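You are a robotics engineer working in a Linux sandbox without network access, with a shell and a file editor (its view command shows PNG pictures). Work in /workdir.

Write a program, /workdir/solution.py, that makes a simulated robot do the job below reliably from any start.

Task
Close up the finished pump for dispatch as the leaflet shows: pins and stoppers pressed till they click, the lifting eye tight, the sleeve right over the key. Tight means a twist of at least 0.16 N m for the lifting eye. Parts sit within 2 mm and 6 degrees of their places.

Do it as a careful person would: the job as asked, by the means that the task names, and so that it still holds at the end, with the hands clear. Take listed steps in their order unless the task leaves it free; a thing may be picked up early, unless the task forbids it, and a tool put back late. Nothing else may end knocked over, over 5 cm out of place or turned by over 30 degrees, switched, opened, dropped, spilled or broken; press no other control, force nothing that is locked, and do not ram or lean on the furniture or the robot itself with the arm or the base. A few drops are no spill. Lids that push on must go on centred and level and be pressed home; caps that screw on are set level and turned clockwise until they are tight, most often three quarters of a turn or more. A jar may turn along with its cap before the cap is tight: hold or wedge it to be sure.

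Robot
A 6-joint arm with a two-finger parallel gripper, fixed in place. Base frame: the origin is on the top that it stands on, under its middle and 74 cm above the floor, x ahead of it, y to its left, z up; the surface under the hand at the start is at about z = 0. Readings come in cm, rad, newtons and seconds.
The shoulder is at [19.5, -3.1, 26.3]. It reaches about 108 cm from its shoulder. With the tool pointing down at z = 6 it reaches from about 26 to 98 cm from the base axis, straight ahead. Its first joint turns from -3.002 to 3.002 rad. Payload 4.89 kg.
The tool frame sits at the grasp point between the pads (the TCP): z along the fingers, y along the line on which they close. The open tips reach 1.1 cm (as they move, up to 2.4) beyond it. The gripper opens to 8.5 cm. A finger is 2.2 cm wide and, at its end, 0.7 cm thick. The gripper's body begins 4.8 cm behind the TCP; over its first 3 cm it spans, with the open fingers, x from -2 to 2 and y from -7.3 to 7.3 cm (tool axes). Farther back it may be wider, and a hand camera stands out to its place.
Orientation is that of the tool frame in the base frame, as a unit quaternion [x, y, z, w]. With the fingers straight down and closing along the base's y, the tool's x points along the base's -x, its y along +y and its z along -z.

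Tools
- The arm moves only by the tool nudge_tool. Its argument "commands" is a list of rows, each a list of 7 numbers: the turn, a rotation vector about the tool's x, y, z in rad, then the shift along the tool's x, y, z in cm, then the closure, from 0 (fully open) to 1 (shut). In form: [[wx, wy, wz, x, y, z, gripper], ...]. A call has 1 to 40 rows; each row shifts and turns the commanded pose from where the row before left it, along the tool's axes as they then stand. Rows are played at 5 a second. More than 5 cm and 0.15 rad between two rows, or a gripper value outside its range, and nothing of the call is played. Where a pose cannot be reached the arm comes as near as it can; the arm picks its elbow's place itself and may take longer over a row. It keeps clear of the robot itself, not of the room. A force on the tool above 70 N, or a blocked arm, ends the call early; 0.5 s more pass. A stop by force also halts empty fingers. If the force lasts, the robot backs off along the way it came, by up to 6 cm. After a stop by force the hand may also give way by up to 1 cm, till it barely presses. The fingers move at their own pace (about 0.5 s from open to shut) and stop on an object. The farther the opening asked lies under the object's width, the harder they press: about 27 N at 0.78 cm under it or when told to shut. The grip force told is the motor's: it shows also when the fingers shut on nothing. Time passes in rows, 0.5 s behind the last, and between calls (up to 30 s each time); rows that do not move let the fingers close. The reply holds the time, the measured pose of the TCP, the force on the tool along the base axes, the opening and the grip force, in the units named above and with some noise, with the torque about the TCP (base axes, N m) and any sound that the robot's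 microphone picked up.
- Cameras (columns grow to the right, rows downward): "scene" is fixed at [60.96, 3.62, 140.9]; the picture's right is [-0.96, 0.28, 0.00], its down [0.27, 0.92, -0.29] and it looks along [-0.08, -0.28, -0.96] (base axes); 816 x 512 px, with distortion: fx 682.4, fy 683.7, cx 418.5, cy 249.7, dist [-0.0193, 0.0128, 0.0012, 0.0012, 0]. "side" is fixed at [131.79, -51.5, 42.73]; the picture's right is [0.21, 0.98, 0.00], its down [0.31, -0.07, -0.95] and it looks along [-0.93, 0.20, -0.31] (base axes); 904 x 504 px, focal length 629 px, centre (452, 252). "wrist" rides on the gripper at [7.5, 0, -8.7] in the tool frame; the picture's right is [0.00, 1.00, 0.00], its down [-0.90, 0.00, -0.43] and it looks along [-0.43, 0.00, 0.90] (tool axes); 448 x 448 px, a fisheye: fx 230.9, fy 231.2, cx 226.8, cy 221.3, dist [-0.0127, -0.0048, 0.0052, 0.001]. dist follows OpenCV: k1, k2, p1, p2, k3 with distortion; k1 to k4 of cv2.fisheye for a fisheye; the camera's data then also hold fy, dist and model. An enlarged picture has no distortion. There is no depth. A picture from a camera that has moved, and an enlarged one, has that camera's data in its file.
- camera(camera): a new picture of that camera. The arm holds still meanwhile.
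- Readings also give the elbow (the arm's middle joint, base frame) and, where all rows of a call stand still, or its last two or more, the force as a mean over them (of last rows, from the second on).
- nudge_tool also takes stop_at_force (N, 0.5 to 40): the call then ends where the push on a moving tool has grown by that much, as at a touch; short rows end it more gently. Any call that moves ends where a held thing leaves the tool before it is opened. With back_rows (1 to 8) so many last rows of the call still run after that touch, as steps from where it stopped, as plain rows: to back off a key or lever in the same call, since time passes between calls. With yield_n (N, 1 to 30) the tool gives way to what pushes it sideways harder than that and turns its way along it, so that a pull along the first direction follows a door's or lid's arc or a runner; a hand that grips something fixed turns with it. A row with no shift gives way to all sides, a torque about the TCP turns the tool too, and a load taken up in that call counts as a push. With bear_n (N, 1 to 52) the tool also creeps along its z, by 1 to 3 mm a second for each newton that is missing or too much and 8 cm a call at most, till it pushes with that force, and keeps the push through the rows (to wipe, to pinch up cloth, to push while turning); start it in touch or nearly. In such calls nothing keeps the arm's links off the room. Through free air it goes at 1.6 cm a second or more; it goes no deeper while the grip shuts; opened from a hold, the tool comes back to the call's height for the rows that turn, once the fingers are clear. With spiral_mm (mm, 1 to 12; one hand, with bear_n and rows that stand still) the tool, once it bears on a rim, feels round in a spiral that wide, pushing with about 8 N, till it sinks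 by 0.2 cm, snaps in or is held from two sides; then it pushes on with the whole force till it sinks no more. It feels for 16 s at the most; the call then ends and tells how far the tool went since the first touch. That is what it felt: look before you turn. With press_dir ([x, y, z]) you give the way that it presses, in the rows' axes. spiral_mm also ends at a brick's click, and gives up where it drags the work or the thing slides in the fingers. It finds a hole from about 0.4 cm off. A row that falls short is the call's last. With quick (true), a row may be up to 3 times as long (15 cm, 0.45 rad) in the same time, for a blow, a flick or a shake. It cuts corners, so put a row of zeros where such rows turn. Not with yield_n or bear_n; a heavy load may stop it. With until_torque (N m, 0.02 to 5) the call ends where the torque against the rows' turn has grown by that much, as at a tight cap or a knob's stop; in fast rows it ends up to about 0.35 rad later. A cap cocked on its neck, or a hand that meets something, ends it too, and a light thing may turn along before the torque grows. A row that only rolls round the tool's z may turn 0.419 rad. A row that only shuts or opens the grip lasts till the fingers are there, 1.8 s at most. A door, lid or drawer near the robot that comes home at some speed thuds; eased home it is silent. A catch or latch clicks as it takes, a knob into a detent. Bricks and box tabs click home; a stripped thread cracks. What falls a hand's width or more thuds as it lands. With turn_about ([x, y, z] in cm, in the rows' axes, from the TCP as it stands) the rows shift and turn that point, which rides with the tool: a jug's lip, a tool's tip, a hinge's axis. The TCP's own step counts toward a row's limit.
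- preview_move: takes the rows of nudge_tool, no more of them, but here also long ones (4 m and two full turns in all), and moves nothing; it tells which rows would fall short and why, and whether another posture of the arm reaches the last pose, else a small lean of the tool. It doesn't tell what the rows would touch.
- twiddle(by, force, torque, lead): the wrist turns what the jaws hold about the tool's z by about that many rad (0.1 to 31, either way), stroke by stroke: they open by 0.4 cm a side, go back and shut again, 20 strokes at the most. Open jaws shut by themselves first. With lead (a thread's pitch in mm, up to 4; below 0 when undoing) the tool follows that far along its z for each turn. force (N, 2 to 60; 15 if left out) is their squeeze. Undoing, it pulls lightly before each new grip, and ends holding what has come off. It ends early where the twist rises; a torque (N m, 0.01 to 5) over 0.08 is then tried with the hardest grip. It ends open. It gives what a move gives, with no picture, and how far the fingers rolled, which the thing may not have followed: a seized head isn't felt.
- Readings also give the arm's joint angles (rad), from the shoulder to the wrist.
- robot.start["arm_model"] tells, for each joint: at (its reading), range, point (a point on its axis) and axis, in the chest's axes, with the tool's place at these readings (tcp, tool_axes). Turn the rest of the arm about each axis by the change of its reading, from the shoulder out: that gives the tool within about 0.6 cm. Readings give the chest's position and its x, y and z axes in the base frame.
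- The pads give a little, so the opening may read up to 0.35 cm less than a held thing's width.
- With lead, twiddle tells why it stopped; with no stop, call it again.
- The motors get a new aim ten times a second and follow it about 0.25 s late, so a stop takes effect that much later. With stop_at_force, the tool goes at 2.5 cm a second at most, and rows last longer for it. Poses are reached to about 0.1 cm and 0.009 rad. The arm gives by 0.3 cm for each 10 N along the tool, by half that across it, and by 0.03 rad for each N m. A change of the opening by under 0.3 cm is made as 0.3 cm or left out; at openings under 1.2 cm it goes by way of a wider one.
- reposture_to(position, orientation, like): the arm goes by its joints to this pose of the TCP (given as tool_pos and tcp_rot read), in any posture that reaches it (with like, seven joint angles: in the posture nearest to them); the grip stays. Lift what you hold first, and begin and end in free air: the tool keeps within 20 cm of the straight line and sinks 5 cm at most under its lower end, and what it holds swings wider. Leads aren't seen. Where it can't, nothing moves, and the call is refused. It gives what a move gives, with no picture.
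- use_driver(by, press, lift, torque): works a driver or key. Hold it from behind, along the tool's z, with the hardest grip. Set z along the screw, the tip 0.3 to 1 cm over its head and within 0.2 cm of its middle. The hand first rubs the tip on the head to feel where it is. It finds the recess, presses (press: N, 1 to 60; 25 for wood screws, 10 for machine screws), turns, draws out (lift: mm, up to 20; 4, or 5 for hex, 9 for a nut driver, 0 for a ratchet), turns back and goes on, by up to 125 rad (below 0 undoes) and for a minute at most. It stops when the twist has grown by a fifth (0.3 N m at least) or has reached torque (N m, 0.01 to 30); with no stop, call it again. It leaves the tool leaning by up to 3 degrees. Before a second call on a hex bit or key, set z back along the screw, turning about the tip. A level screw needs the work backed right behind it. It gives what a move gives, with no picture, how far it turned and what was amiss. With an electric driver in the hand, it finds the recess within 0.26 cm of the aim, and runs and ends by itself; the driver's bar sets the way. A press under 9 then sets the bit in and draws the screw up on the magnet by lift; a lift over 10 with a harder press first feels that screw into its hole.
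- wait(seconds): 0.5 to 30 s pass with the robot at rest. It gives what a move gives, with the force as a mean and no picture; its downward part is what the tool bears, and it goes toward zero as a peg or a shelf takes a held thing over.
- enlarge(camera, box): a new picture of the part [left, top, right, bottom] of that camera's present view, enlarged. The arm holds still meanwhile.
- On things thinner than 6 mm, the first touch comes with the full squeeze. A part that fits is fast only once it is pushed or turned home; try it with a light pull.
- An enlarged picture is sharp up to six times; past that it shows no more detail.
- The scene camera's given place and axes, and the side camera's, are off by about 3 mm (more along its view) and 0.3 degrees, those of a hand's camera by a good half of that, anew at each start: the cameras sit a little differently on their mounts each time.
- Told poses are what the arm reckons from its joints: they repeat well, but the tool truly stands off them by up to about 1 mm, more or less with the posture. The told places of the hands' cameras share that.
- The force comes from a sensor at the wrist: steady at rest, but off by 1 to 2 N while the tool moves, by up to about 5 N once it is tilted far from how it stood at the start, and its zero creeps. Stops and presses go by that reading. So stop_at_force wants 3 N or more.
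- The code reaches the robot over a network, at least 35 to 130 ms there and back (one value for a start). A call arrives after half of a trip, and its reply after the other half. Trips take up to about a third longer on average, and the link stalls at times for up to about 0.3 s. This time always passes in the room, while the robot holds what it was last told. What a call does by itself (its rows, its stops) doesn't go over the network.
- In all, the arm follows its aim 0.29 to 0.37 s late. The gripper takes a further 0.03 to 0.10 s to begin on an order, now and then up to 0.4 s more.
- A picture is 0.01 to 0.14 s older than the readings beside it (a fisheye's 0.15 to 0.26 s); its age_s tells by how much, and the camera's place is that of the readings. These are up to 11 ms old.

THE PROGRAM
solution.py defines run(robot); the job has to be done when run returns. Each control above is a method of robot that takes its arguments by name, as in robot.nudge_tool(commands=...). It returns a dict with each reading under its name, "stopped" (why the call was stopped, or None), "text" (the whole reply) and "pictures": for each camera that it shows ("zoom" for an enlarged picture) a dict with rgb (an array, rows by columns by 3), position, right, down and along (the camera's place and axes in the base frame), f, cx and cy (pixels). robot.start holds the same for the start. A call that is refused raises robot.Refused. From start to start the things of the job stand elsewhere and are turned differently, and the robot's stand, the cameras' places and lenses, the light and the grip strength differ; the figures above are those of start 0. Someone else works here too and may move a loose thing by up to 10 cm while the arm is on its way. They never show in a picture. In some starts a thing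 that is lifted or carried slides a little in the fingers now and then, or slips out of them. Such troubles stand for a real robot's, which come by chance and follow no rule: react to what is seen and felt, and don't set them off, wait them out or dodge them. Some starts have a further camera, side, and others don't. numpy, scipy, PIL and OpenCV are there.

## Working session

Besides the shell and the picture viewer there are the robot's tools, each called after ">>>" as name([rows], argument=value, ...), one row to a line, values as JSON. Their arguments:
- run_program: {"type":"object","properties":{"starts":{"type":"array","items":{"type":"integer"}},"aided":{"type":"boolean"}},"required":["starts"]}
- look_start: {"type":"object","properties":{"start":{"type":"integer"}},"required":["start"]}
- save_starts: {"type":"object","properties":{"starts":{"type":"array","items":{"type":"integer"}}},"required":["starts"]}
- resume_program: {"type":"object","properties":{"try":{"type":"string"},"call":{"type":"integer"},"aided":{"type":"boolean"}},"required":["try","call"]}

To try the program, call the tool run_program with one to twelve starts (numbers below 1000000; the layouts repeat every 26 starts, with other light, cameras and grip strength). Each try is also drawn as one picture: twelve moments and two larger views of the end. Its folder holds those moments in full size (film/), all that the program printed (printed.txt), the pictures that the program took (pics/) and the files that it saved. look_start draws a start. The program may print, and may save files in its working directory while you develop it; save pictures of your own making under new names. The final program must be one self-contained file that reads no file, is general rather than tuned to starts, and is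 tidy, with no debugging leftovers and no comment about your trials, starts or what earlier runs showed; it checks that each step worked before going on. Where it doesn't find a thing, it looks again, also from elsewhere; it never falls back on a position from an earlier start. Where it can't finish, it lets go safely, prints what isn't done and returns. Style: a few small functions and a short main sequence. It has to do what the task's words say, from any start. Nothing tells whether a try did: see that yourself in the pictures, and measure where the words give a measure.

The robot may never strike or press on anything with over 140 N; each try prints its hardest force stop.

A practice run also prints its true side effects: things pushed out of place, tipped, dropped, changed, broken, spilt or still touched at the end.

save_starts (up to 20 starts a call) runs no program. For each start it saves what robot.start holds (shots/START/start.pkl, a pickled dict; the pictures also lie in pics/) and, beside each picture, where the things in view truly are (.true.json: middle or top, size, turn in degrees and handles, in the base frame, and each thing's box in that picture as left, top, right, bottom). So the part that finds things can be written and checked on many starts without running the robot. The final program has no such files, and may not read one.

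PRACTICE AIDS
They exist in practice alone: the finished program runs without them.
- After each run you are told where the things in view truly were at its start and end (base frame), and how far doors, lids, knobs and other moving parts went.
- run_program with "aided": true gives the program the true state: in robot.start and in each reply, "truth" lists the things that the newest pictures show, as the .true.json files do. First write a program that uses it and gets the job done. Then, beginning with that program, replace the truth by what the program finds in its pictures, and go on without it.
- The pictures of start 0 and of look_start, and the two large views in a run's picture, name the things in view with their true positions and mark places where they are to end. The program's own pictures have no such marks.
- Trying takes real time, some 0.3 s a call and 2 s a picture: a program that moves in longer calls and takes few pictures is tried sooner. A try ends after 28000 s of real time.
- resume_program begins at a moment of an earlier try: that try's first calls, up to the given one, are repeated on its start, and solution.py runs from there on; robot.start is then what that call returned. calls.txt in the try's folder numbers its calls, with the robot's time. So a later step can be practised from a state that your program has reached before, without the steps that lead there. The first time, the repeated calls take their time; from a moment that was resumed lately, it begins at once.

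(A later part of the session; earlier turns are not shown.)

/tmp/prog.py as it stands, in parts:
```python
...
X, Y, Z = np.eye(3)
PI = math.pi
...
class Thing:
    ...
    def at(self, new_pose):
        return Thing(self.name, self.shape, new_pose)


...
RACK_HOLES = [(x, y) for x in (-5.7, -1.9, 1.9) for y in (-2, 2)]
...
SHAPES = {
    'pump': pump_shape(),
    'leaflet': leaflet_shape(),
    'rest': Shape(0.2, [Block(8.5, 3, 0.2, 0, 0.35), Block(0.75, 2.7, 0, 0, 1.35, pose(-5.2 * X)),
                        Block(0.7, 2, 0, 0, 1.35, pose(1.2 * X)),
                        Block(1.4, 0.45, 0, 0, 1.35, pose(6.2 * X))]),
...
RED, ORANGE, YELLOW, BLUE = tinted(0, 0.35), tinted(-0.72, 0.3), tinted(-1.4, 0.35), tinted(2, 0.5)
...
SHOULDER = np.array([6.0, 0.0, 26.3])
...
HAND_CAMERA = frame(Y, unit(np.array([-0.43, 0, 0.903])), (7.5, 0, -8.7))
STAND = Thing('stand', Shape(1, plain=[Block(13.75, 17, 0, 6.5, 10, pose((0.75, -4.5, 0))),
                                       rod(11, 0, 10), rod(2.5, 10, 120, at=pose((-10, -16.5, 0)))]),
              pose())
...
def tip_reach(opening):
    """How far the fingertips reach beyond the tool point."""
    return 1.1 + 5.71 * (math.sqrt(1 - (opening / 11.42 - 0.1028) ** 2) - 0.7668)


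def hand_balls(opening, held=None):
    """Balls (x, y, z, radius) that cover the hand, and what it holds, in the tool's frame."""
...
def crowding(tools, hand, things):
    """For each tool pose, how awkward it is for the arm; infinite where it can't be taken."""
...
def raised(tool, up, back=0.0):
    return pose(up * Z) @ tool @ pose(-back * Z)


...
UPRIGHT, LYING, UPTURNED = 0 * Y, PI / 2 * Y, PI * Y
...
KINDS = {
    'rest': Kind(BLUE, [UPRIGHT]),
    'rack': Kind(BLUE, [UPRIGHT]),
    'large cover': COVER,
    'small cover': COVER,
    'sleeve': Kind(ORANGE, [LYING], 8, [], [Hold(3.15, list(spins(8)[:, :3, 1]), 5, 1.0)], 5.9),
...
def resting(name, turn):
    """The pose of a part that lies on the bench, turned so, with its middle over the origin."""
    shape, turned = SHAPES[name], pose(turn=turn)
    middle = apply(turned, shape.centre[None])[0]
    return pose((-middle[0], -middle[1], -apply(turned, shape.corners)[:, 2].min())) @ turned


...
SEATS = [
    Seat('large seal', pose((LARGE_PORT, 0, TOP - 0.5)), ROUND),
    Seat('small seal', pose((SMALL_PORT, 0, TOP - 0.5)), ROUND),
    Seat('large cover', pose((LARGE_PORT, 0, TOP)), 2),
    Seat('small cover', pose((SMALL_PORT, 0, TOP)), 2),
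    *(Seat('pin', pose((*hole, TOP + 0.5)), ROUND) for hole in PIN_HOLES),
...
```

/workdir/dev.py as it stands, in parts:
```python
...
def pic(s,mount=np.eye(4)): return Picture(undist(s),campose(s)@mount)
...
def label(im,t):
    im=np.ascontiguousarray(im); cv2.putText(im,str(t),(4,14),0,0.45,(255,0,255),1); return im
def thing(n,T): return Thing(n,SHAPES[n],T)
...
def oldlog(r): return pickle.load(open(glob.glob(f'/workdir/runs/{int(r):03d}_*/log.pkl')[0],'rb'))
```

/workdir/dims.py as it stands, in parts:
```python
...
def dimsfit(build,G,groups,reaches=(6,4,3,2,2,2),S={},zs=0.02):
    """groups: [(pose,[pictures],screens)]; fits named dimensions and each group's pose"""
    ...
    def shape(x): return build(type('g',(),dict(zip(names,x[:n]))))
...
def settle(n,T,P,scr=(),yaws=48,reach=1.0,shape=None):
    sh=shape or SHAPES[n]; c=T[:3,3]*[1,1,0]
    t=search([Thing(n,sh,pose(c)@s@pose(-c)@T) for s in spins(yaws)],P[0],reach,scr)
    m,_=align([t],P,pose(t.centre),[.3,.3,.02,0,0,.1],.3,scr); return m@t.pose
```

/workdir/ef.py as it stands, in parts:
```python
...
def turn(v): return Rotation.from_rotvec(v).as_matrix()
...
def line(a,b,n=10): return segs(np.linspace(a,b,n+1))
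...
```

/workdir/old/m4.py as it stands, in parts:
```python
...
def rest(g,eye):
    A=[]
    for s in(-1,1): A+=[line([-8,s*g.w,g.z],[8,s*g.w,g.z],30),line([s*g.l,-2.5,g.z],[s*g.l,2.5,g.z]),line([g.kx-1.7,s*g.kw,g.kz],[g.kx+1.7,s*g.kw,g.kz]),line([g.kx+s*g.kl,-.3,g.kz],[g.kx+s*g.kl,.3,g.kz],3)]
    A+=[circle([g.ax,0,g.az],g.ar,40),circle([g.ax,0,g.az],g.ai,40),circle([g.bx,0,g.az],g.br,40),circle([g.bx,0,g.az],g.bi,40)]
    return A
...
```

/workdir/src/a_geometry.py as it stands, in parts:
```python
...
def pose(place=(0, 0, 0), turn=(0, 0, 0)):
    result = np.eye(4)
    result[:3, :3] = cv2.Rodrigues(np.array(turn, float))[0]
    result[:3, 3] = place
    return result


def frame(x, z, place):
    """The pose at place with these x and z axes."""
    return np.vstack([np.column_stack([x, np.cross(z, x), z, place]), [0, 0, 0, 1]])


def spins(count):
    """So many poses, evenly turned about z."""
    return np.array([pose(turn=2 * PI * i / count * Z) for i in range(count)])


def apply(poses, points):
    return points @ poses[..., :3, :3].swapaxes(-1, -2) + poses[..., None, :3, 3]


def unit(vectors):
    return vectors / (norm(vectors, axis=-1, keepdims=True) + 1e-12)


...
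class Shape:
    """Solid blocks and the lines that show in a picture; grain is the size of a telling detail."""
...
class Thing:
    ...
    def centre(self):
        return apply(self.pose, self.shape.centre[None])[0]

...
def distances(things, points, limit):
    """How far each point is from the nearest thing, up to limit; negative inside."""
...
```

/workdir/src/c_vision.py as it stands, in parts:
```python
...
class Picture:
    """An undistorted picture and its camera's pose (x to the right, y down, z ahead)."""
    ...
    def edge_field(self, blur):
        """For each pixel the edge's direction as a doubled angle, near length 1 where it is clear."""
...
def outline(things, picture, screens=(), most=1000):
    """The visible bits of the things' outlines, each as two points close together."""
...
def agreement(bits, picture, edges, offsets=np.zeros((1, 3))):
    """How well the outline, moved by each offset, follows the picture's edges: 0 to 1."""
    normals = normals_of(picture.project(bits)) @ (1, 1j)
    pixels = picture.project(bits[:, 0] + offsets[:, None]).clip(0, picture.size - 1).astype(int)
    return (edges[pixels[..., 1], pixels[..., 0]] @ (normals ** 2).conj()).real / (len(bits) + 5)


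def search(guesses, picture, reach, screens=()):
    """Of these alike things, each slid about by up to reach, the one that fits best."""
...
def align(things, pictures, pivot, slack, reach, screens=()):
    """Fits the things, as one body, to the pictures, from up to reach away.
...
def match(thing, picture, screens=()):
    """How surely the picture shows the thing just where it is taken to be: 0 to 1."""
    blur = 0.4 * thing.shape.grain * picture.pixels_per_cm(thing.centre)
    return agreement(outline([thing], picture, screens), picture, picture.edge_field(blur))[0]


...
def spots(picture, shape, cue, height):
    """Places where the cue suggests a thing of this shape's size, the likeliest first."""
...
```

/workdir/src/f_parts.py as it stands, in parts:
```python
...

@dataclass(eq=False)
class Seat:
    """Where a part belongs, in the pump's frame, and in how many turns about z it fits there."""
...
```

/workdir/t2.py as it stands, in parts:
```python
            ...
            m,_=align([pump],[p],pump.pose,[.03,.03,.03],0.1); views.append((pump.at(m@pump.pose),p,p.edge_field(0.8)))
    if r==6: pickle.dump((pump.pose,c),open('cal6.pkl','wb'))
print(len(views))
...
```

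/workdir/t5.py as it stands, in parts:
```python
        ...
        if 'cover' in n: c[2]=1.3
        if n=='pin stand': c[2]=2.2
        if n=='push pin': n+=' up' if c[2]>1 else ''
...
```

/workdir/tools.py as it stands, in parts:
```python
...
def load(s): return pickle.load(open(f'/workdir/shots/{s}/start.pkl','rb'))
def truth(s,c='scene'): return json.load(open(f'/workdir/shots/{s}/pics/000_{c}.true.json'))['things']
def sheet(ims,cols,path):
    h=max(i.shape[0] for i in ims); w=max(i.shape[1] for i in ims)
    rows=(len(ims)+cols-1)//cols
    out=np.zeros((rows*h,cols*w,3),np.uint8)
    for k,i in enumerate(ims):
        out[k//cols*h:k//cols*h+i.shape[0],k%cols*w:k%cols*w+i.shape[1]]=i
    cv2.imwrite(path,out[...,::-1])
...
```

```bash
cd /workdir && cat > src/g_plan.py <<'E'


# ---------------------------------------------------------------- choosing grasps

TILTS = np.radians([0, 15, -15, 30, -30, 38, -38, 45, -45, 53, -53, 60, -60])
PLAY = 0.9                        # how much wider than a part the fingers open
LOOKOUT = 2.0                     # how far before its seat a part is looked at


@dataclass
class Plan:
    """How to take a part, and the pose to bring it to."""
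    hold: Hold
    grip: np.ndarray              # the tool in the part's frame
    goal: np.ndarray
    cost: float
    seated: bool                  # false if the part is only laid down for a better grasp


def grasps(part):
    """Every (hold, tool pose) that closes level on the part, with the pads just deep enough."""
    for hold, tilt in itertools.product(KINDS[part.name].holds, TILTS):
        point = apply(part.pose, hold.height * Z[None])[0]
        sin, cos = math.sin(abs(tilt)), math.cos(tilt)
        behind = hold.bite * sin / cos
        before = min(hold.bite * cos / max(sin, 1e-6), 2.2 / cos - behind)
        for axis in np.array(hold.axes) @ part.pose[:3, :3].T:
            if abs(axis[2]) < 0.13:
                across = unit(axis * (1, 1, 0))
                ahead = math.copysign(1, tilt) * np.cross(across, Z)
                z = sin * ahead - cos * Z
                tip = point - hold.bite * Z - (before - behind) / 2 * ahead + 1.1 * (cos * ahead + sin * Z)
                yield hold, frame(np.cross(across, z), z, tip - tip_reach(hold.width) * z)


def hover(tool):
    return raised(tool, 3, 4)


def pad_corners(tool, width):
    return apply(tool, np.array([(x, 0, tip_reach(width)) for x in (-1.1, 1.1)]))


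def shortfall(name, hold, grip):
    """How far from home the part stands when the pads come down to its seat's rim."""
    kind = KINDS[name]
    return max(kind.short[0], kind.rim + 0.1 - pad_corners(grip, hold.width)[:, 2].min())


def sight_cost(tools, place, things):
    """A cost for each tool pose whose camera can't see the place."""
    eyes = (tools @ HAND_CAMERA)[:, None, :3, 3]
    rays = place + unit(eyes - place) * np.arange(3, 20, 0.8)[:, None]
    return 3.0 * (distances(things, rays, 1).min(1) < 0.9)


def visit_cost(tools, hold, place, things, more=()):
    """The cost of coming to each tool pose with the fingers open, and of leaving it."""
    hand = hand_balls(hold.width + PLAY)
    cost = crowding(tools, hand, things) + 0.8 * np.arccos(-tools[:, 2, 2].clip(-1, 1)) ** 2
    for station in (hover(tools), raised(tools, 1, 1.3), raised(tools, 3), *more):
        open_ = np.isfinite(cost)
        cost[open_] += 0.2 * crowding(station[open_], hand, things)
    return cost + sight_cost(hover(tools), place, things)


def ranked_grasps(part, things, shunned):
    """The grasps that can be taken as (cost, hold, grip), the cheapest first."""
    ranked = []
    for hold, group in itertools.groupby(grasps(part), lambda grasp: grasp[0]):
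        tools = np.array([tool for _, tool in group])
        costs = visit_cost(tools, hold, part.centre, things)
        for bad in shunned:
            costs += 6 * np.exp(-norm(tools - bad, axis=(1, 2)) / 0.7)
        ranked += [(cost, hold, inv(part.pose) @ tool) for cost, tool in zip(costs, tools) if cost < np.inf]
    return sorted(ranked, key=lambda grasp: grasp[0])


def best_way_in(name, hold, grip, goals, things):
    """Of the part's alike poses in its seat, the cheapest for this grip: (cost, pose)."""
    kind, short = KINDS[name], shortfall(name, hold, grip)
    if short > kind.short[1] + 1e-6:
        return np.inf, None
    ends, midway, before = (goals @ pose(out * Z) @ grip
                            for out in (short, kind.entry / 2 + 1, kind.entry + LOOKOUT))
    costs = visit_cost(ends, hold, goals[0, :3, 3], things, [midway, before]) + 0.5 * short
    return costs.min(), goals[costs.argmin()]


def direct_plan(part, goals, things, shunned=()):
    """The cheapest way to carry the part straight into its seat, if there is one."""
    best = None
    for cost, hold, grip in ranked_grasps(part, things, shunned)[:40]:
        if best and cost >= best.cost - 0.3:
            break
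        more, goal = best_way_in(part.name, hold, grip, goals, things)
        if cost + more < (best.cost if best else np.inf):
            best = Plan(hold, grip, goal, cost + more, True)
    return best


def ways_down(name, hold, grip, spots, things):
    """Poses in which a held part can be laid on the bench, as (cost, pose), the cheapest first."""
    kind = KINDS[name]
    lies = [resting(name, turn) @ spin for turn in kind.rests for spin in spins(kind.fold if turn.any() else 1)]
    lies = [lie for lie in lies if abs((lie @ grip)[2, 1]) < 0.13 and (lie @ grip)[2, 2] < -0.45]
    ways = []
    for spot, lie in itertools.product(spots, lies):
        drop = max(0, 0.1 - pad_corners(lie @ grip, hold.width)[:, 2].min())
        if drop < 0.7:
            goals = pose(spot) @ spins(12) @ lie
            ways += zip(visit_cost(raised(goals @ grip, drop), hold, spot + Z, things) + 2 * drop, goals)
    return sorted((way for way in ways if way[0] < np.inf), key=lambda way: way[0])


def detour_plan(part, goals, things, spots, shunned=()):
    """A way to lay the part down elsewhere, so that it can be carried to its seat from there."""
    plans = []
    for cost, hold, grip in ranked_grasps(part, things, shunned)[:12]:
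        for more, lie in ways_down(part.name, hold, grip, spots, things)[:20:2]:
            onward = direct_plan(part.at(lie), goals, things)
            plans += [Plan(hold, grip, lie, 3 + cost + more + onward.cost, False)] if onward else []
        if plans:
            return min(plans, key=lambda plan: plan.cost)
    return None
E
cat > lay.py <<'E'
from dev import *
F=pickle.load(open('fix.pkl','rb'))
NM={'large port seal':'large seal','small port seal':'small seal','large port cover':'large cover','small port cover':'small cover','shaft key':'key','shaft sleeve':'sleeve','push pin':'pin','dust stopper':'stopper','lifting eye':'eye'}
def from_truth(t):
    n=NM[t['name']]; y=math.radians(t['yaw']); ti=math.radians(t['tilt']); sh=SHAPES[n]
    if n=='sleeve': R=pose(turn=(y+PI)*Z)@pose(turn=LYING)
    elif ti>.5: R=pose(turn=(y-PI/2)*Z)@pose(turn=ti*Y)
    elif n=='eye': R=pose(turn=(y-PI/2)*Z)
    else: R=pose(turn=y*Z)
    return thing(n,pose(np.array(t['centre'])-apply(R,sh.centre[None])[0])@R)
def layout(s):
    T={}
    for c in('scene','side','wrist'):
        for t in truth(s,c):
            if t['name'] in NM: T[(t['name'],tuple(t['centre']))]=t
    parts=[from_truth(t) for t in T.values()]
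    for p in parts:
        if abs(p.pose[2,2])<.5: p.pose=pose(-apply(p.pose,p.shape.corners)[:,2].min()*Z)@p.pose
    k=[p for p in parts if p.name=='key'][0]; rest=thing('rest',k.pose@pose((-6.2,0,0))); rest.pose[2,3]=0
    pump=thing('pump',F[s][0].copy()); pump.pose[2,3]=0; lf=thing('leaflet',F[s][1].copy()); lf.pose[2,3]=0
    p=pic(load(s)['pictures']['scene']); C=[]
    for sp in spots(p,SHAPES['rack'],BLUE,2):
        if norm(sp-pump.centre)<40 and norm(sp-rest.centre)>8:
            t=search([thing('rack',pose(sp*[1,1,0])@r) for r in spins(90)],p,3); m,_=align([t],[p],pose(t.centre),[1,1,.01,0,0,.05],.5); t=t.at(m@t.pose); C.append((match(t,p),t))
    rack=max(C,key=lambda c:c[0])[1]
    up=[q for q in parts if q.name in('pin','eye') and q.pose[2,2]>.9]
    if up:
        H=apply(rack.pose,np.array([(*h,2.1) for h in RACK_HOLES+[(5.7,0),(5.7,2),(5.7,-2),(-5.7,0)]])); d=up[0].pose[:3,3]-H; rack.pose=pose(d[norm(d,axis=1).argmin()]*[1,1,0])@rack.pose
    return pump,lf,rest,rack,parts
if __name__=='__main__':
    out={s:[(t.name,t.pose) for t in (lambda a:[*a[:4],*a[4]])(layout(s))] for s in range(26)}
    pickle.dump(out,open('lay.pkl','wb')); print([len(v) for v in out.values()])
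E
cat > t8.py <<'E'
from dev import *
LAY=pickle.load(open('lay.pkl','rb'))
def tilt(T): return round(math.degrees(math.acos(np.clip(-T[2,2],-1,1))))
for s in eval(sys.argv[1]):
    A=[thing(*a) for a in LAY[s]]; pump=A[0]; t0=time.time(); line=[]; done=[]
    for seat in SEATS:
        goals=pump.pose@seat.pose@spins(seat.fold); C=[]
        cands=[p for p in A if p.name==seat.name and p not in done]
        for p in cands[:]:
            others=[STAND]+[t for t in A if t is not p]; pl=direct_plan(p,goals,others); C.append((pl.cost if pl else 1e3,p,pl,others))
        if not C: line.append(seat.name+' MISSING'); continue
        c,p,pl,others=min(C,key=lambda c:c[0]); r=norm(p.centre[:2]-SHOULDER[:2])
        if pl: line.append(f"{seat.name[0]}{seat.name.split()[-1][:2]} {c:.1f}({tilt(p.pose@pl.grip)},{tilt(pl.goal@pl.grip)})")
        else: line.append(f"{seat.name.upper()} NONE r{r:.0f} g{len(ranked_grasps(p,others,()))}")
        p.pose=goals[0]; done.append(p)
    print(s,' '.join(line),f'{time.time()-t0:.0f}s',flush=True)
E
export OPENBLAS_NUM_THREADS=1; python3 lay.py && (python3 t8.py "range(13)" > v/o1 & python3 t8.py "range(13,26)" > v/o2; wait; cat v/o1 v/o2)
```

```text
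[19, 19, 19, 19, 19, 19, 19, 19, 19, 19, 19, 19, 19, 19, 19, 19, 19, 19, 19, 19, 19, 19, 19, 19, 19, 19]Traceback (most recent call last):
  File "/workdir/t8.py", line 10, in <module>
    others=[STAND]+[t for t in A if t is not p]; pl=direct_plan(p,goals,others); C.append((pl.cost if pl else 1e3,p,pl,others))
                                                    ~~~~~~~~~~~^^^^^^^^^^^^^^^^
  File "/tmp/prog.py", line 861, in direct_plan
    for cost, hold, grip in ranked_grasps(part, things, shunned)[:40]:
                            ~~~~~~~~~~~~~^^^^^^^^^^^^^^^^^^^^^^^
  File "/tmp/prog.py", line 839, in ranked_grasps
    tools = np.array([tool for _, tool in group])
                                          ^^^^^
  File "<string>", line 15, in __eq__
ValueError: The truth value of an array with more than one element is ambiguous. Use a.any() or a.all()
Traceback (most recent call last):
  File "/workdir/t8.py", line 10, in <module>
    others=[STAND]+[t for t in A if t is not p]; pl=direct_plan(p,goals,others); C.append((pl.cost if pl else 1e3,p,pl,others))
                                                    ~~~~~~~~~~~^^^^^^^^^^^^^^^^
  File "/tmp/prog.py", line 861, in direct_plan
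    for cost, hold, grip in ranked_grasps(part, things, shunned)[:40]:
                            ~~~~~~~~~~~~~^^^^^^^^^^^^^^^^^^^^^^^
  File "/tmp/prog.py", line 839, in ranked_grasps
    tools = np.array([tool for _, tool in group])
                                          ^^^^^
  File "<string>", line 15, in __eq__
ValueError: The truth value of an array with more than one element is ambiguous. Use a.any() or a.all()
```

```bash
cd /workdir && python3 - <<'E'
s=open('src/f_parts.py').read()
s=s.replace("@dataclass\nclass Hold","@dataclass(eq=False)\nclass Hold")
open('src/f_parts.py','w').write(s)
E
export OPENBLAS_NUM_THREADS=1; (python3 t8.py "range(13)" > v/o1 & python3 t8.py "range(13,26)" > v/o2; wait; cat v/o1 v/o2)
```

```text
0 lse 1.6(15,15) sse 1.8(15,15) lco 0.6(15,15) sco 0.6(15,15) ppi 3.2(38,52) ppi 6.5(15,75) PIN NONE r31 g0 PIN NONE r25 g0 PIN NONE r30 g23 PIN NONE r23 g0 sst 1.0(15,15) sst 1.8(15,15) eey 5.6(45,58) kke 1.0(15,15) ssl 4.5(0,0) 8s
1 lse 1.6(15,15) sse 1.8(15,15) lco 1.3(30,30) sco 0.7(15,15) ppi 3.6(45,45) ppi 4.2(30,60) ppi 4.7(45,45) PIN NONE r80 g0 PIN NONE r69 g11 PIN NONE r79 g0 sst 1.0(15,15) sst 1.0(15,15) eey 3.3(38,64) kke 1.3(15,15) SLEEVE NONE r25 g4 9s
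2 lse 1.6(15,15) sse 1.8(15,15) lco 0.6(15,15) sco 0.6(15,15) ppi 3.6(38,52) PIN NONE r37 g20 PIN NONE r32 g0 PIN NONE r29 g0 PIN NONE r31 g0 PIN NONE r27 g0 sst 1.0(15,15) sst 1.0(15,15) EYE NONE r24 g0 kke 1.0(15,15) ssl 4.5(0,0) 9s
3 lse 1.6(15,15) sse 1.8(15,15) lco 1.0(30,30) sco 0.6(15,15) ppi 2.9(45,45) ppi 2.9(45,45) ppi 3.1(38,52) ppi 4.0(30,60) PIN NONE r93 g7 PIN NONE r84 g0 sst 1.0(15,15) sst 1.0(15,15) eey 3.3(45,58) kke 1.2(15,15) ssl 5.1(15,15) 11s
4 lse 1.6(15,15) sse 1.8(15,15) lco 0.6(15,15) sco 0.6(15,15) ppi 14.7(15,105) PIN NONE r37 g7 PIN NONE r30 g0 PIN NONE r20 g0 PIN NONE r33 g0 PIN NONE r24 g6 sst 1.1(15,15) sst 1.2(15,15) EYE NONE r15 g0 kke 1.0(15,15) ssl 3.6(15,15) 7s
5 lse 1.6(15,15) sse 1.8(15,15) lco 1.4(38,38) sco 0.7(15,15) ppi 3.0(45,45) ppi 3.3(38,52) PIN NONE r81 g0 PIN NONE r84 g0 PIN NONE r76 g0 PIN NONE r83 g0 sst 1.0(15,15) sst 1.0(15,15) EYE NONE r93 g7 kke 1.3(15,15) SLEEVE NONE r29 g10 8s
6 lse 1.6(15,15) sse 1.8(15,15) lco 0.8(15,15) sco 0.7(15,15) ppi 2.9(45,45) ppi 5.1(15,75) PIN NONE r89 g0 PIN NONE r87 g0 PIN NONE r82 g0 PIN NONE r76 g10 sst 1.0(15,15) sst 1.0(15,15) EYE NONE r95 g6 kke 1.2(15,15) ssl 4.4(0,0) 8s
7 lse 1.6(15,15) sse 1.8(15,15) lco 0.9(15,15) sco 0.6(15,15) ppi 3.0(45,45) ppi 3.2(38,52) ppi 3.0(38,52) PIN NONE r59 g8 PIN NONE r77 g0 PIN NONE r81 g0 sst 1.0(15,15) sst 1.0(15,15) eey 0.8(0,0) kke 1.3(15,15) ssl 7.6(0,0) 11s
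8 lse 1.6(15,15) sse 1.8(15,15) lco 0.8(15,15) sco 0.7(15,15) ppi 2.9(45,45) ppi 3.9(30,60) ppi 3.9(15,75) ppi 5.3(30,60) PIN NONE r79 g0 PIN NONE r83 g0 sst 1.0(15,15) sst 1.0(15,15) EYE NONE r91 g6 kke 1.2(15,15) ssl 3.7(0,0) 9s
9 lse 1.6(15,15) sse 1.8(15,15) lco 1.2(30,30) sco 0.7(15,15) ppi 3.2(38,52) PIN NONE r83 g0 PIN NONE r95 g2 PIN NONE r77 g18 PIN NONE r82 g0 PIN NONE r86 g0 sst 1.0(15,15) sst 1.0(15,15) EYE NONE r96 g0 kke 1.2(15,15) ssl 3.8(0,0) 8s
10 lse 1.6(15,15) sse 1.8(15,15) lco 1.7(45,45) sco 0.9(15,15) ppi 3.4(30,60) ppi 3.7(30,60) ppi 4.7(15,75) PIN NONE r67 g19 PIN NONE r62 g9 PIN NONE r80 g0 sst 1.0(15,15) sst 1.0(15,15) eey 4.1(38,64) kke 1.4(15,15) SLEEVE NONE r27 g6 11s
11 lse 1.6(15,15) sse 1.8(15,15) lco 0.7(15,15) sco 0.6(15,15) ppi 3.1(45,45) ppi 4.7(30,60) ppi 7.0(30,60) PIN NONE r45 g13 PIN NONE r16 g6 PIN NONE r34 g0 sst 1.0(15,15) sst 1.1(15,15) EYE NONE r23 g0 kke 1.1(15,15) SLEEVE NONE r78 g0 9s
12 lse 1.6(15,15) sse 1.8(15,15) lco 0.6(15,15) sco 0.6(15,15) ppi 2.9(53,37) ppi 2.9(45,45) ppi 3.8(38,52) ppi 5.6(60,30) PIN NONE r38 g22 PIN NONE r28 g0 sst 1.0(15,15) sst 1.2(15,15) eey 1.6(30,30) kke 2.4(30,30) ssl 3.5(15,15) 12s
13 lse 1.6(15,15) sse 1.8(15,15) lco 0.7(15,15) sco 0.7(15,15) ppi 2.9(45,45) ppi 3.5(30,60) ppi 5.5(15,75) PIN NONE r82 g0 PIN NONE r103 g6 PIN NONE r78 g0 sst 1.0(15,15) sst 1.0(15,15) EYE NONE r96 g0 kke 1.2(15,15) ssl 3.8(0,0) 8s
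14 lse 1.6(15,15) sse 1.8(15,15) lco 0.9(15,15) sco 0.7(15,15) ppi 2.9(45,45) ppi 3.9(30,60) ppi 4.6(15,75) PIN NONE r80 g0 ppi 6.4(0,90) PIN NONE r100 g1 sst 1.0(15,15) sst 1.1(15,15) EYE NONE r95 g0 kke 1.3(15,15) SLEEVE NONE r22 g9 7s
15 lse 1.6(15,15) sse 1.8(15,15) lco 0.7(15,15) sco 0.8(15,15) ppi 2.9(45,45) ppi 2.9(45,45) ppi 3.2(38,52) PIN NONE r88 g4 PIN NONE r74 g5 PIN NONE r94 g12 sst 1.0(15,15) sst 1.0(15,15) EYE NONE r98 g2 kke 1.2(15,15) SLEEVE NONE r20 g9 9s
16 lse 1.6(15,15) sse 1.8(15,15) lco 1.7(45,45) sco 0.9(15,15) ppi 2.9(45,45) ppi 3.1(38,52) ppi 3.5(30,60) PIN NONE r79 g4 PIN NONE r94 g0 PIN NONE r84 g0 sst 1.0(15,15) sst 1.0(15,15) EYE NONE r94 g10 kke 1.2(15,15) ssl 4.9(0,0) 9s
17 lse 1.6(15,15) sse 1.8(15,15) lco 1.2(30,30) sco 0.7(15,15) ppi 3.4(30,60) ppi 3.6(38,52) PIN NONE r83 g0 PIN NONE r87 g0 PIN NONE r91 g0 PIN NONE r92 g0 sst 1.0(15,15) sst 1.0(15,15) EYE NONE r96 g7 kke 1.2(15,15) SLEEVE NONE r25 g12 8s
18 lse 1.6(15,15) sse 1.8(15,15) lco 1.5(38,38) sco 0.7(15,15) ppi 2.9(45,45) ppi 3.6(30,60) ppi 3.6(30,60) ppi 5.7(15,75) ppi 4.3(15,75) ppi 6.4(15,75) sst 1.0(15,15) sst 1.0(15,15) eey 3.6(30,72) kke 1.3(15,15) ssl 4.2(0,0) 10s
19 lse 1.6(15,15) sse 1.8(15,15) lco 1.0(30,30) sco 0.7(15,15) ppi 3.4(30,60) ppi 3.5(30,60) ppi 5.8(0,90) PIN NONE r98 g6 PIN NONE r79 g0 PIN NONE r82 g0 sst 1.0(15,15) sst 1.0(15,15) EYE NONE r94 g0 kke 1.2(15,15) ssl 3.8(0,0) 8s
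20 lse 1.6(15,15) sse 1.8(15,15) lco 0.6(15,15) sco 0.6(15,15) ppi 3.0(53,37) ppi 2.9(45,45) ppi 3.6(45,45) ppi 4.3(15,75) PIN NONE r35 g11 PIN NONE r37 g0 sst 1.0(15,15) sst 1.0(15,15) EYE NONE r21 g0 kke 2.1(15,15) ssl 5.4(0,0) 11s
21 lse 1.6(15,15) sse 1.8(15,15) lco 0.7(15,15) sco 0.6(15,15) ppi 3.3(38,52) ppi 3.6(30,60) ppi 7.0(15,75) PIN NONE r24 g0 PIN NONE r45 g19 PIN NONE r23 g0 sst 1.1(15,15) sst 1.4(30,30) eey 1.7(30,30) kke 1.0(15,15) ssl 3.5(15,15) 8s
22 lse 1.6(15,15) sse 1.8(15,15) lco 0.9(15,15) sco 0.7(15,15) ppi 4.1(15,75) PIN NONE r87 g0 PIN NONE r83 g0 PIN NONE r94 g4 PIN NONE r79 g0 PIN NONE r82 g0 sst 1.0(15,15) sst 1.1(15,15) EYE NONE r99 g0 kke 1.2(15,15) ssl 4.9(15,15) 7s
23 lse 1.6(15,15) sse 1.8(15,15) lco 1.1(30,30) sco 0.7(15,15) ppi 3.0(45,45) PIN NONE r82 g23 ppi 6.8(0,90) PIN NONE r84 g0 PIN NONE r73 g1 PIN NONE r95 g2 sst 1.0(15,15) sst 1.0(15,15) eey 4.0(30,72) kke 1.2(15,15) ssl 7.4(15,15) 7s
24 lse 1.7(15,15) sse 1.8(15,15) lco 1.2(30,30) sco 0.7(15,15) ppi 3.4(38,52) ppi 3.6(45,45) ppi 3.3(38,52) ppi 4.4(15,75) ppi 5.3(15,75) PIN NONE r69 g19 sst 1.0(15,15) sst 1.0(15,15) EYE NONE r89 g4 kke 1.3(15,15) SLEEVE NONE r29 g19 12s
25 lse 1.6(15,15) sse 1.8(15,15) lco 0.7(15,15) sco 0.7(15,15) ppi 4.4(15,75) ppi 6.2(15,75) PIN NONE r79 g8 PIN NONE r99 g6 PIN NONE r98 g10 PIN NONE r82 g21 sst 1.0(15,15) sst 1.0(15,15) EYE NONE r103 g0 kke 1.3(0,0) ssl 3.8(0,0) 9s
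```

```bash
cd /workdir && cat > t4.py <<'E'
from dims import *
L=oldlog(6); Tp,c=pickle.load(open('cal6.pkl','rb')); pump=thing('pump',Tp)
W=lambda *i:[pic(L[k],c) for k in i]
def side(i,n,T):
    p=pic(L[i]); t=thing(n,T); e=p.edge_field(3); offs=np.array([a*p.pose[:3,0]+b*p.pose[:3,1] for a in np.arange(-1.5,1.5,.05) for b in np.arange(-1.5,1.5,.05)])
    o=offs[agreement(outline([t],p),p,e,offs).argmax()]; return Picture(L[i],pose(-o)@p.pose)
T1=settle('pin',pose((63.6,-14.1,0))@resting('pin',LYING),W(18,7,8))
T2=pose((77.5,-.7,0),math.radians(41)*Z)@resting('pin',LYING)
b=lambda g:Shape(.05,[rod(g.r,0,g.h,bevel=g.b),rod(g.s,-g.l,g.b2,bevel=g.b2)])
ims=dimsfit(b,dict(r=.7,h=1.25,b=.13,s=.375,l=1.55,b2=.1),[(T1,W(18,7,8)+[side(5,'pin',T1),side(6,'pin',T1)],[pump]),(T2,[side(1,'pin',T2)],[])],S=dict(h=.2,l=.2),reaches=(8,6,4,3,2,2))
L7=oldlog(7); ims+=[label(cv2.resize(s['rgb'][:,(s['rgb'].shape[1]-s['rgb'].shape[0])//2:][:,:s['rgb'].shape[0]],(480,480)),i) for i,s in enumerate(L7) if i in (37,38,39,40)]
sheet(ims,5,'v/b.png')
for s in range(26):
    for t in truth(s):
        if t['name']=='pin stand' or (s==7 and 'pin' in t['name']): print(s,t)
    for t in truth(s,'side'):
        if t['name']=='pin stand': print(s,t)
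E
python3 t4.py
```

```text
Traceback (most recent call last):
  File "/workdir/t4.py", line 10, in <module>
    ims=dimsfit(b,dict(r=.7,h=1.25,b=.13,s=.375,l=1.55,b2=.1),[(T1,W(18,7,8)+[side(5,'pin',T1),side(6,'pin',T1)],[pump]),(T2,[side(1,'pin',T2)],[])],S=dict(h=.2,l=.2),reaches=(8,6,4,3,2,2))
  File "/workdir/dims.py", line 18, in dimsfit
    E,N,W=map(np.concatenate,zip(*[nearest_edges(cv2.GaussianBlur(p.rgb,(0,0),.8),d,reach) for (p,_,_),d in zip(poses(x),dr(x,s))]))
                                   ~~~~~~~~~~~~~^^^^^^^^^^^^^^^^^^^^^^^^^^^^^^^^^^^^^^^^^^
  File "/tmp/prog.py", line 343, in nearest_edges
    colours = cv2.remap(smooth, path, None, cv2.INTER_LINEAR, borderMode=cv2.BORDER_REPLICATE)
cv2.error: OpenCV(4.12.0) /io/opencv/modules/imgproc/src/imgwarp.cpp:1703: error: (-215:Assertion failed) !_map1.empty() in function 'remap'
```

View /workdir/v/b.png

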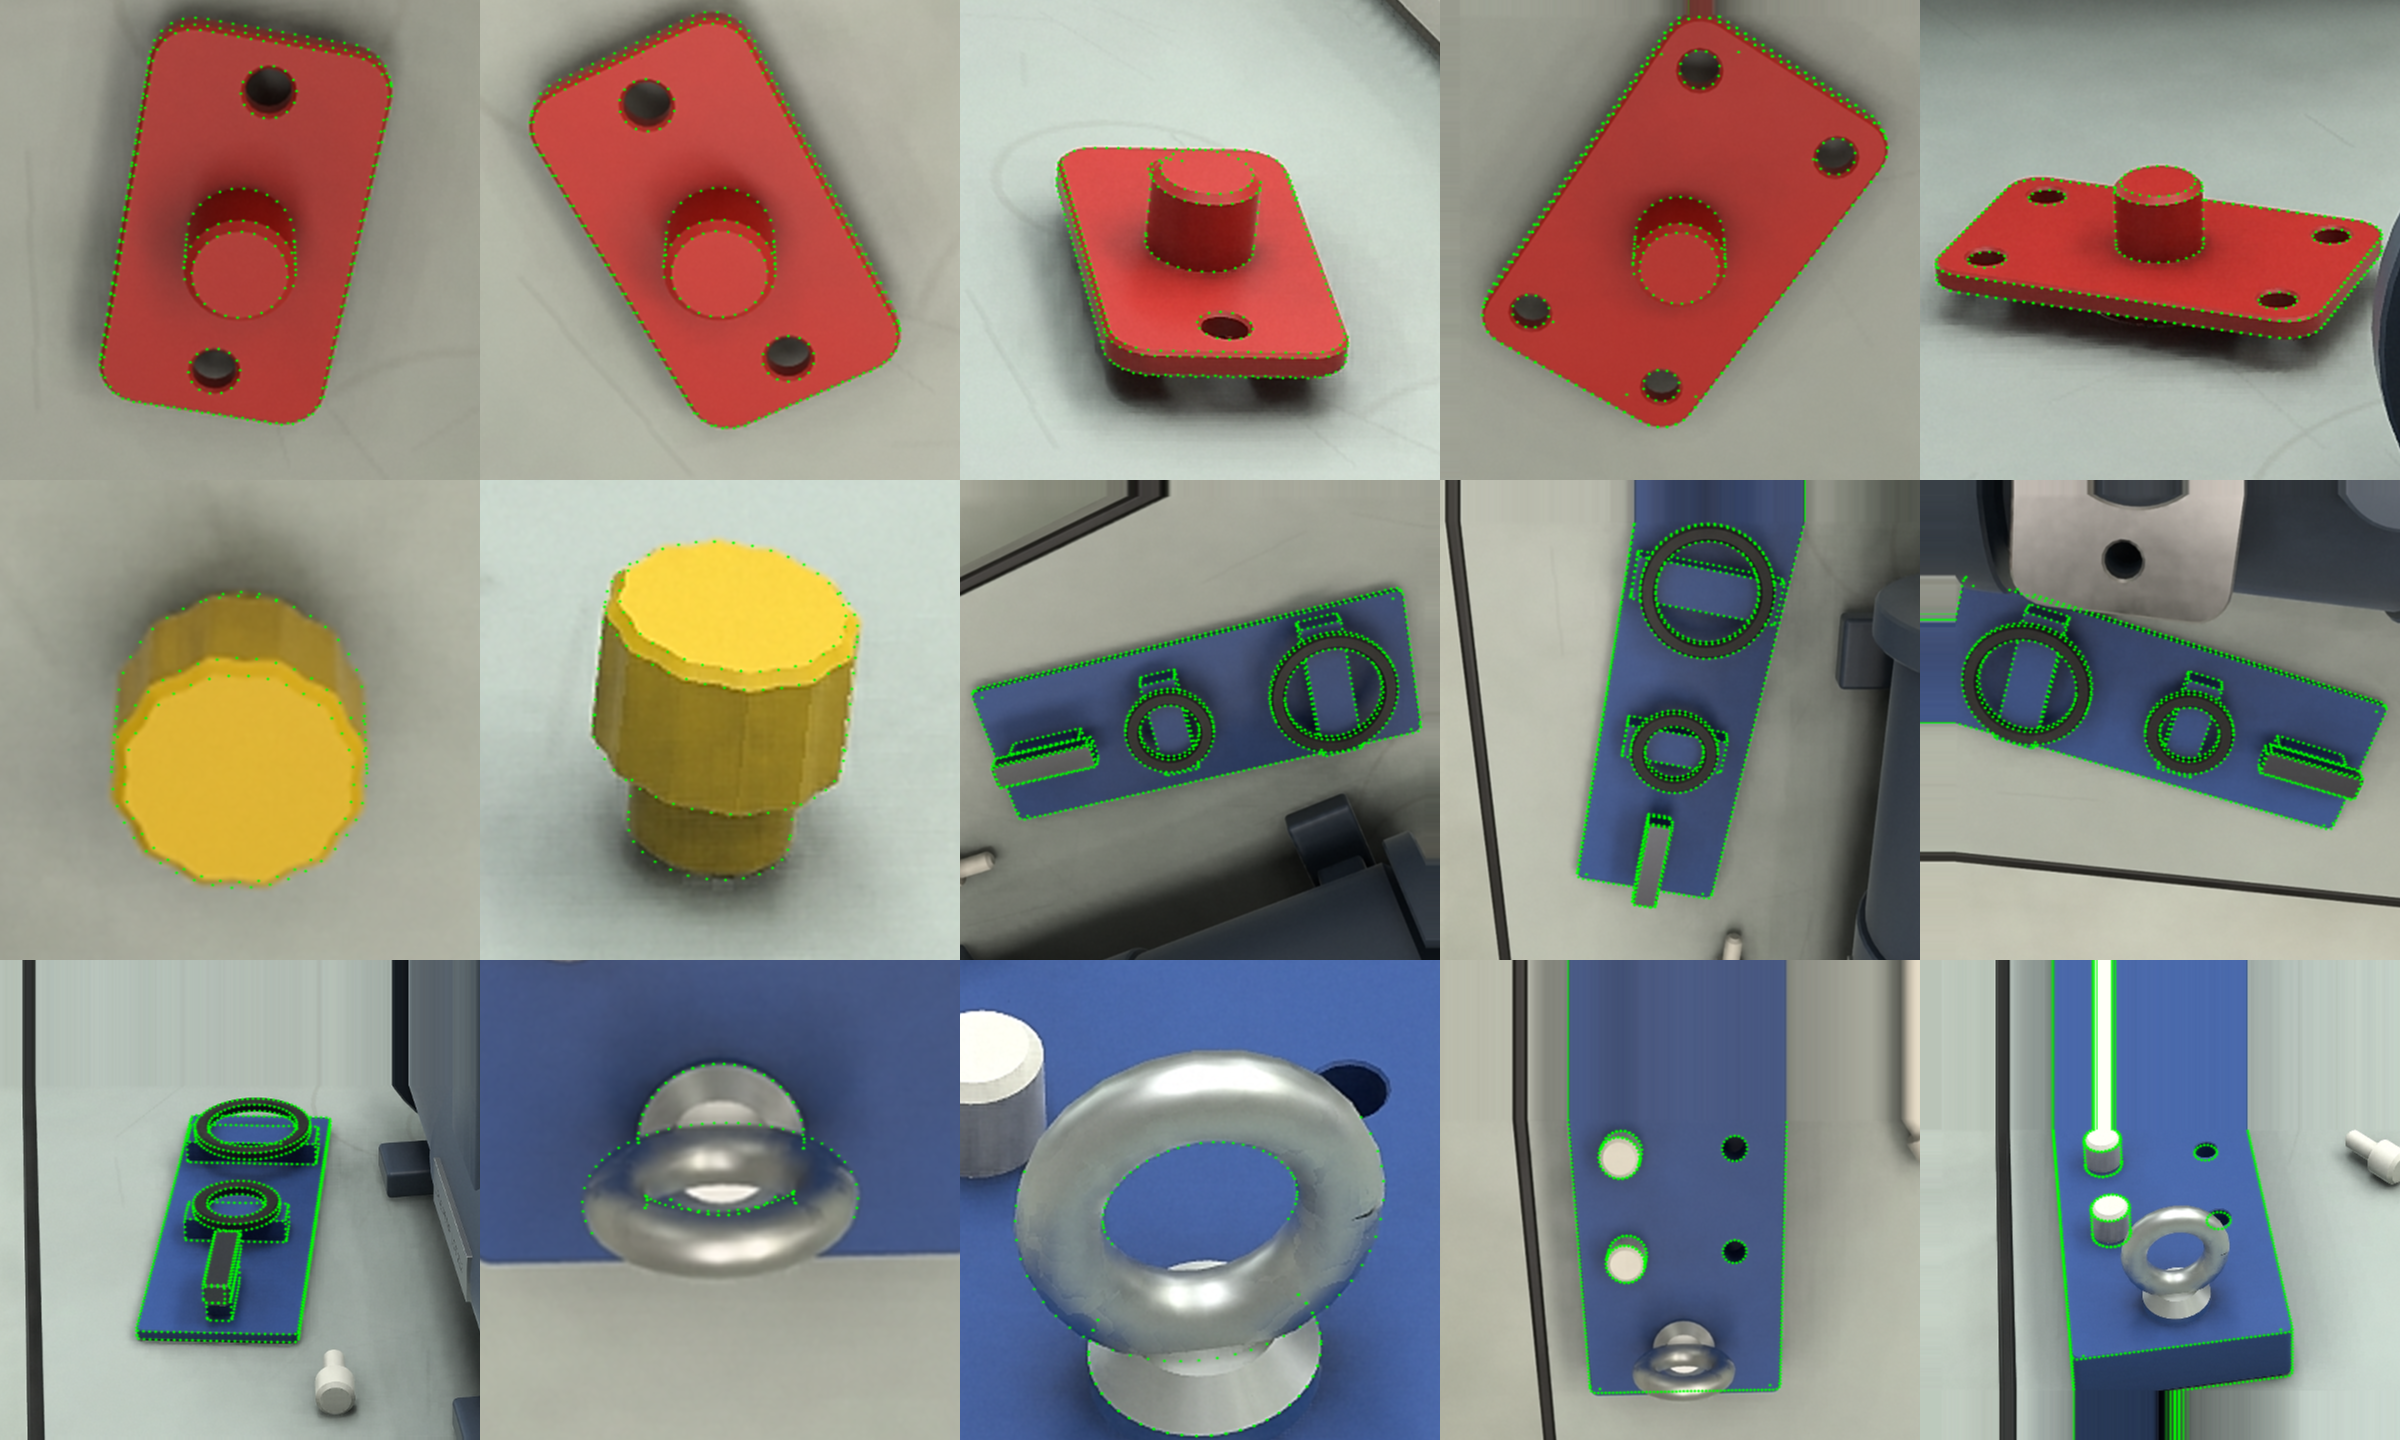

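```bash
cd /workdir && sed -i "s/,(T2,\[side(1,'pin',T2)\],\[\])\]/]/; s/^L7=.*$//" t4.py && python3 t4.py
```

```text
Traceback (most recent call last):
  File "/workdir/t4.py", line 10, in <module>
    ims=dimsfit(b,dict(r=.7,h=1.25,b=.13,s=.375,l=1.55,b2=.1),[(T1,W(18,7,8)+[side(5,'pin',T1),side(6,'pin',T1)],[pump])],S=dict(h=.2,l=.2),reaches=(8,6,4,3,2,2))
  File "/workdir/dims.py", line 18, in dimsfit
    E,N,W=map(np.concatenate,zip(*[nearest_edges(cv2.GaussianBlur(p.rgb,(0,0),.8),d,reach) for (p,_,_),d in zip(poses(x),dr(x,s))]))
                                   ~~~~~~~~~~~~~^^^^^^^^^^^^^^^^^^^^^^^^^^^^^^^^^^^^^^^^^^
  File "/tmp/prog.py", line 343, in nearest_edges
    colours = cv2.remap(smooth, path, None, cv2.INTER_LINEAR, borderMode=cv2.BORDER_REPLICATE)
cv2.error: OpenCV(4.12.0) /io/opencv/modules/imgproc/src/imgwarp.cpp:1703: error: (-215:Assertion failed) !_map1.empty() in function 'remap'
```

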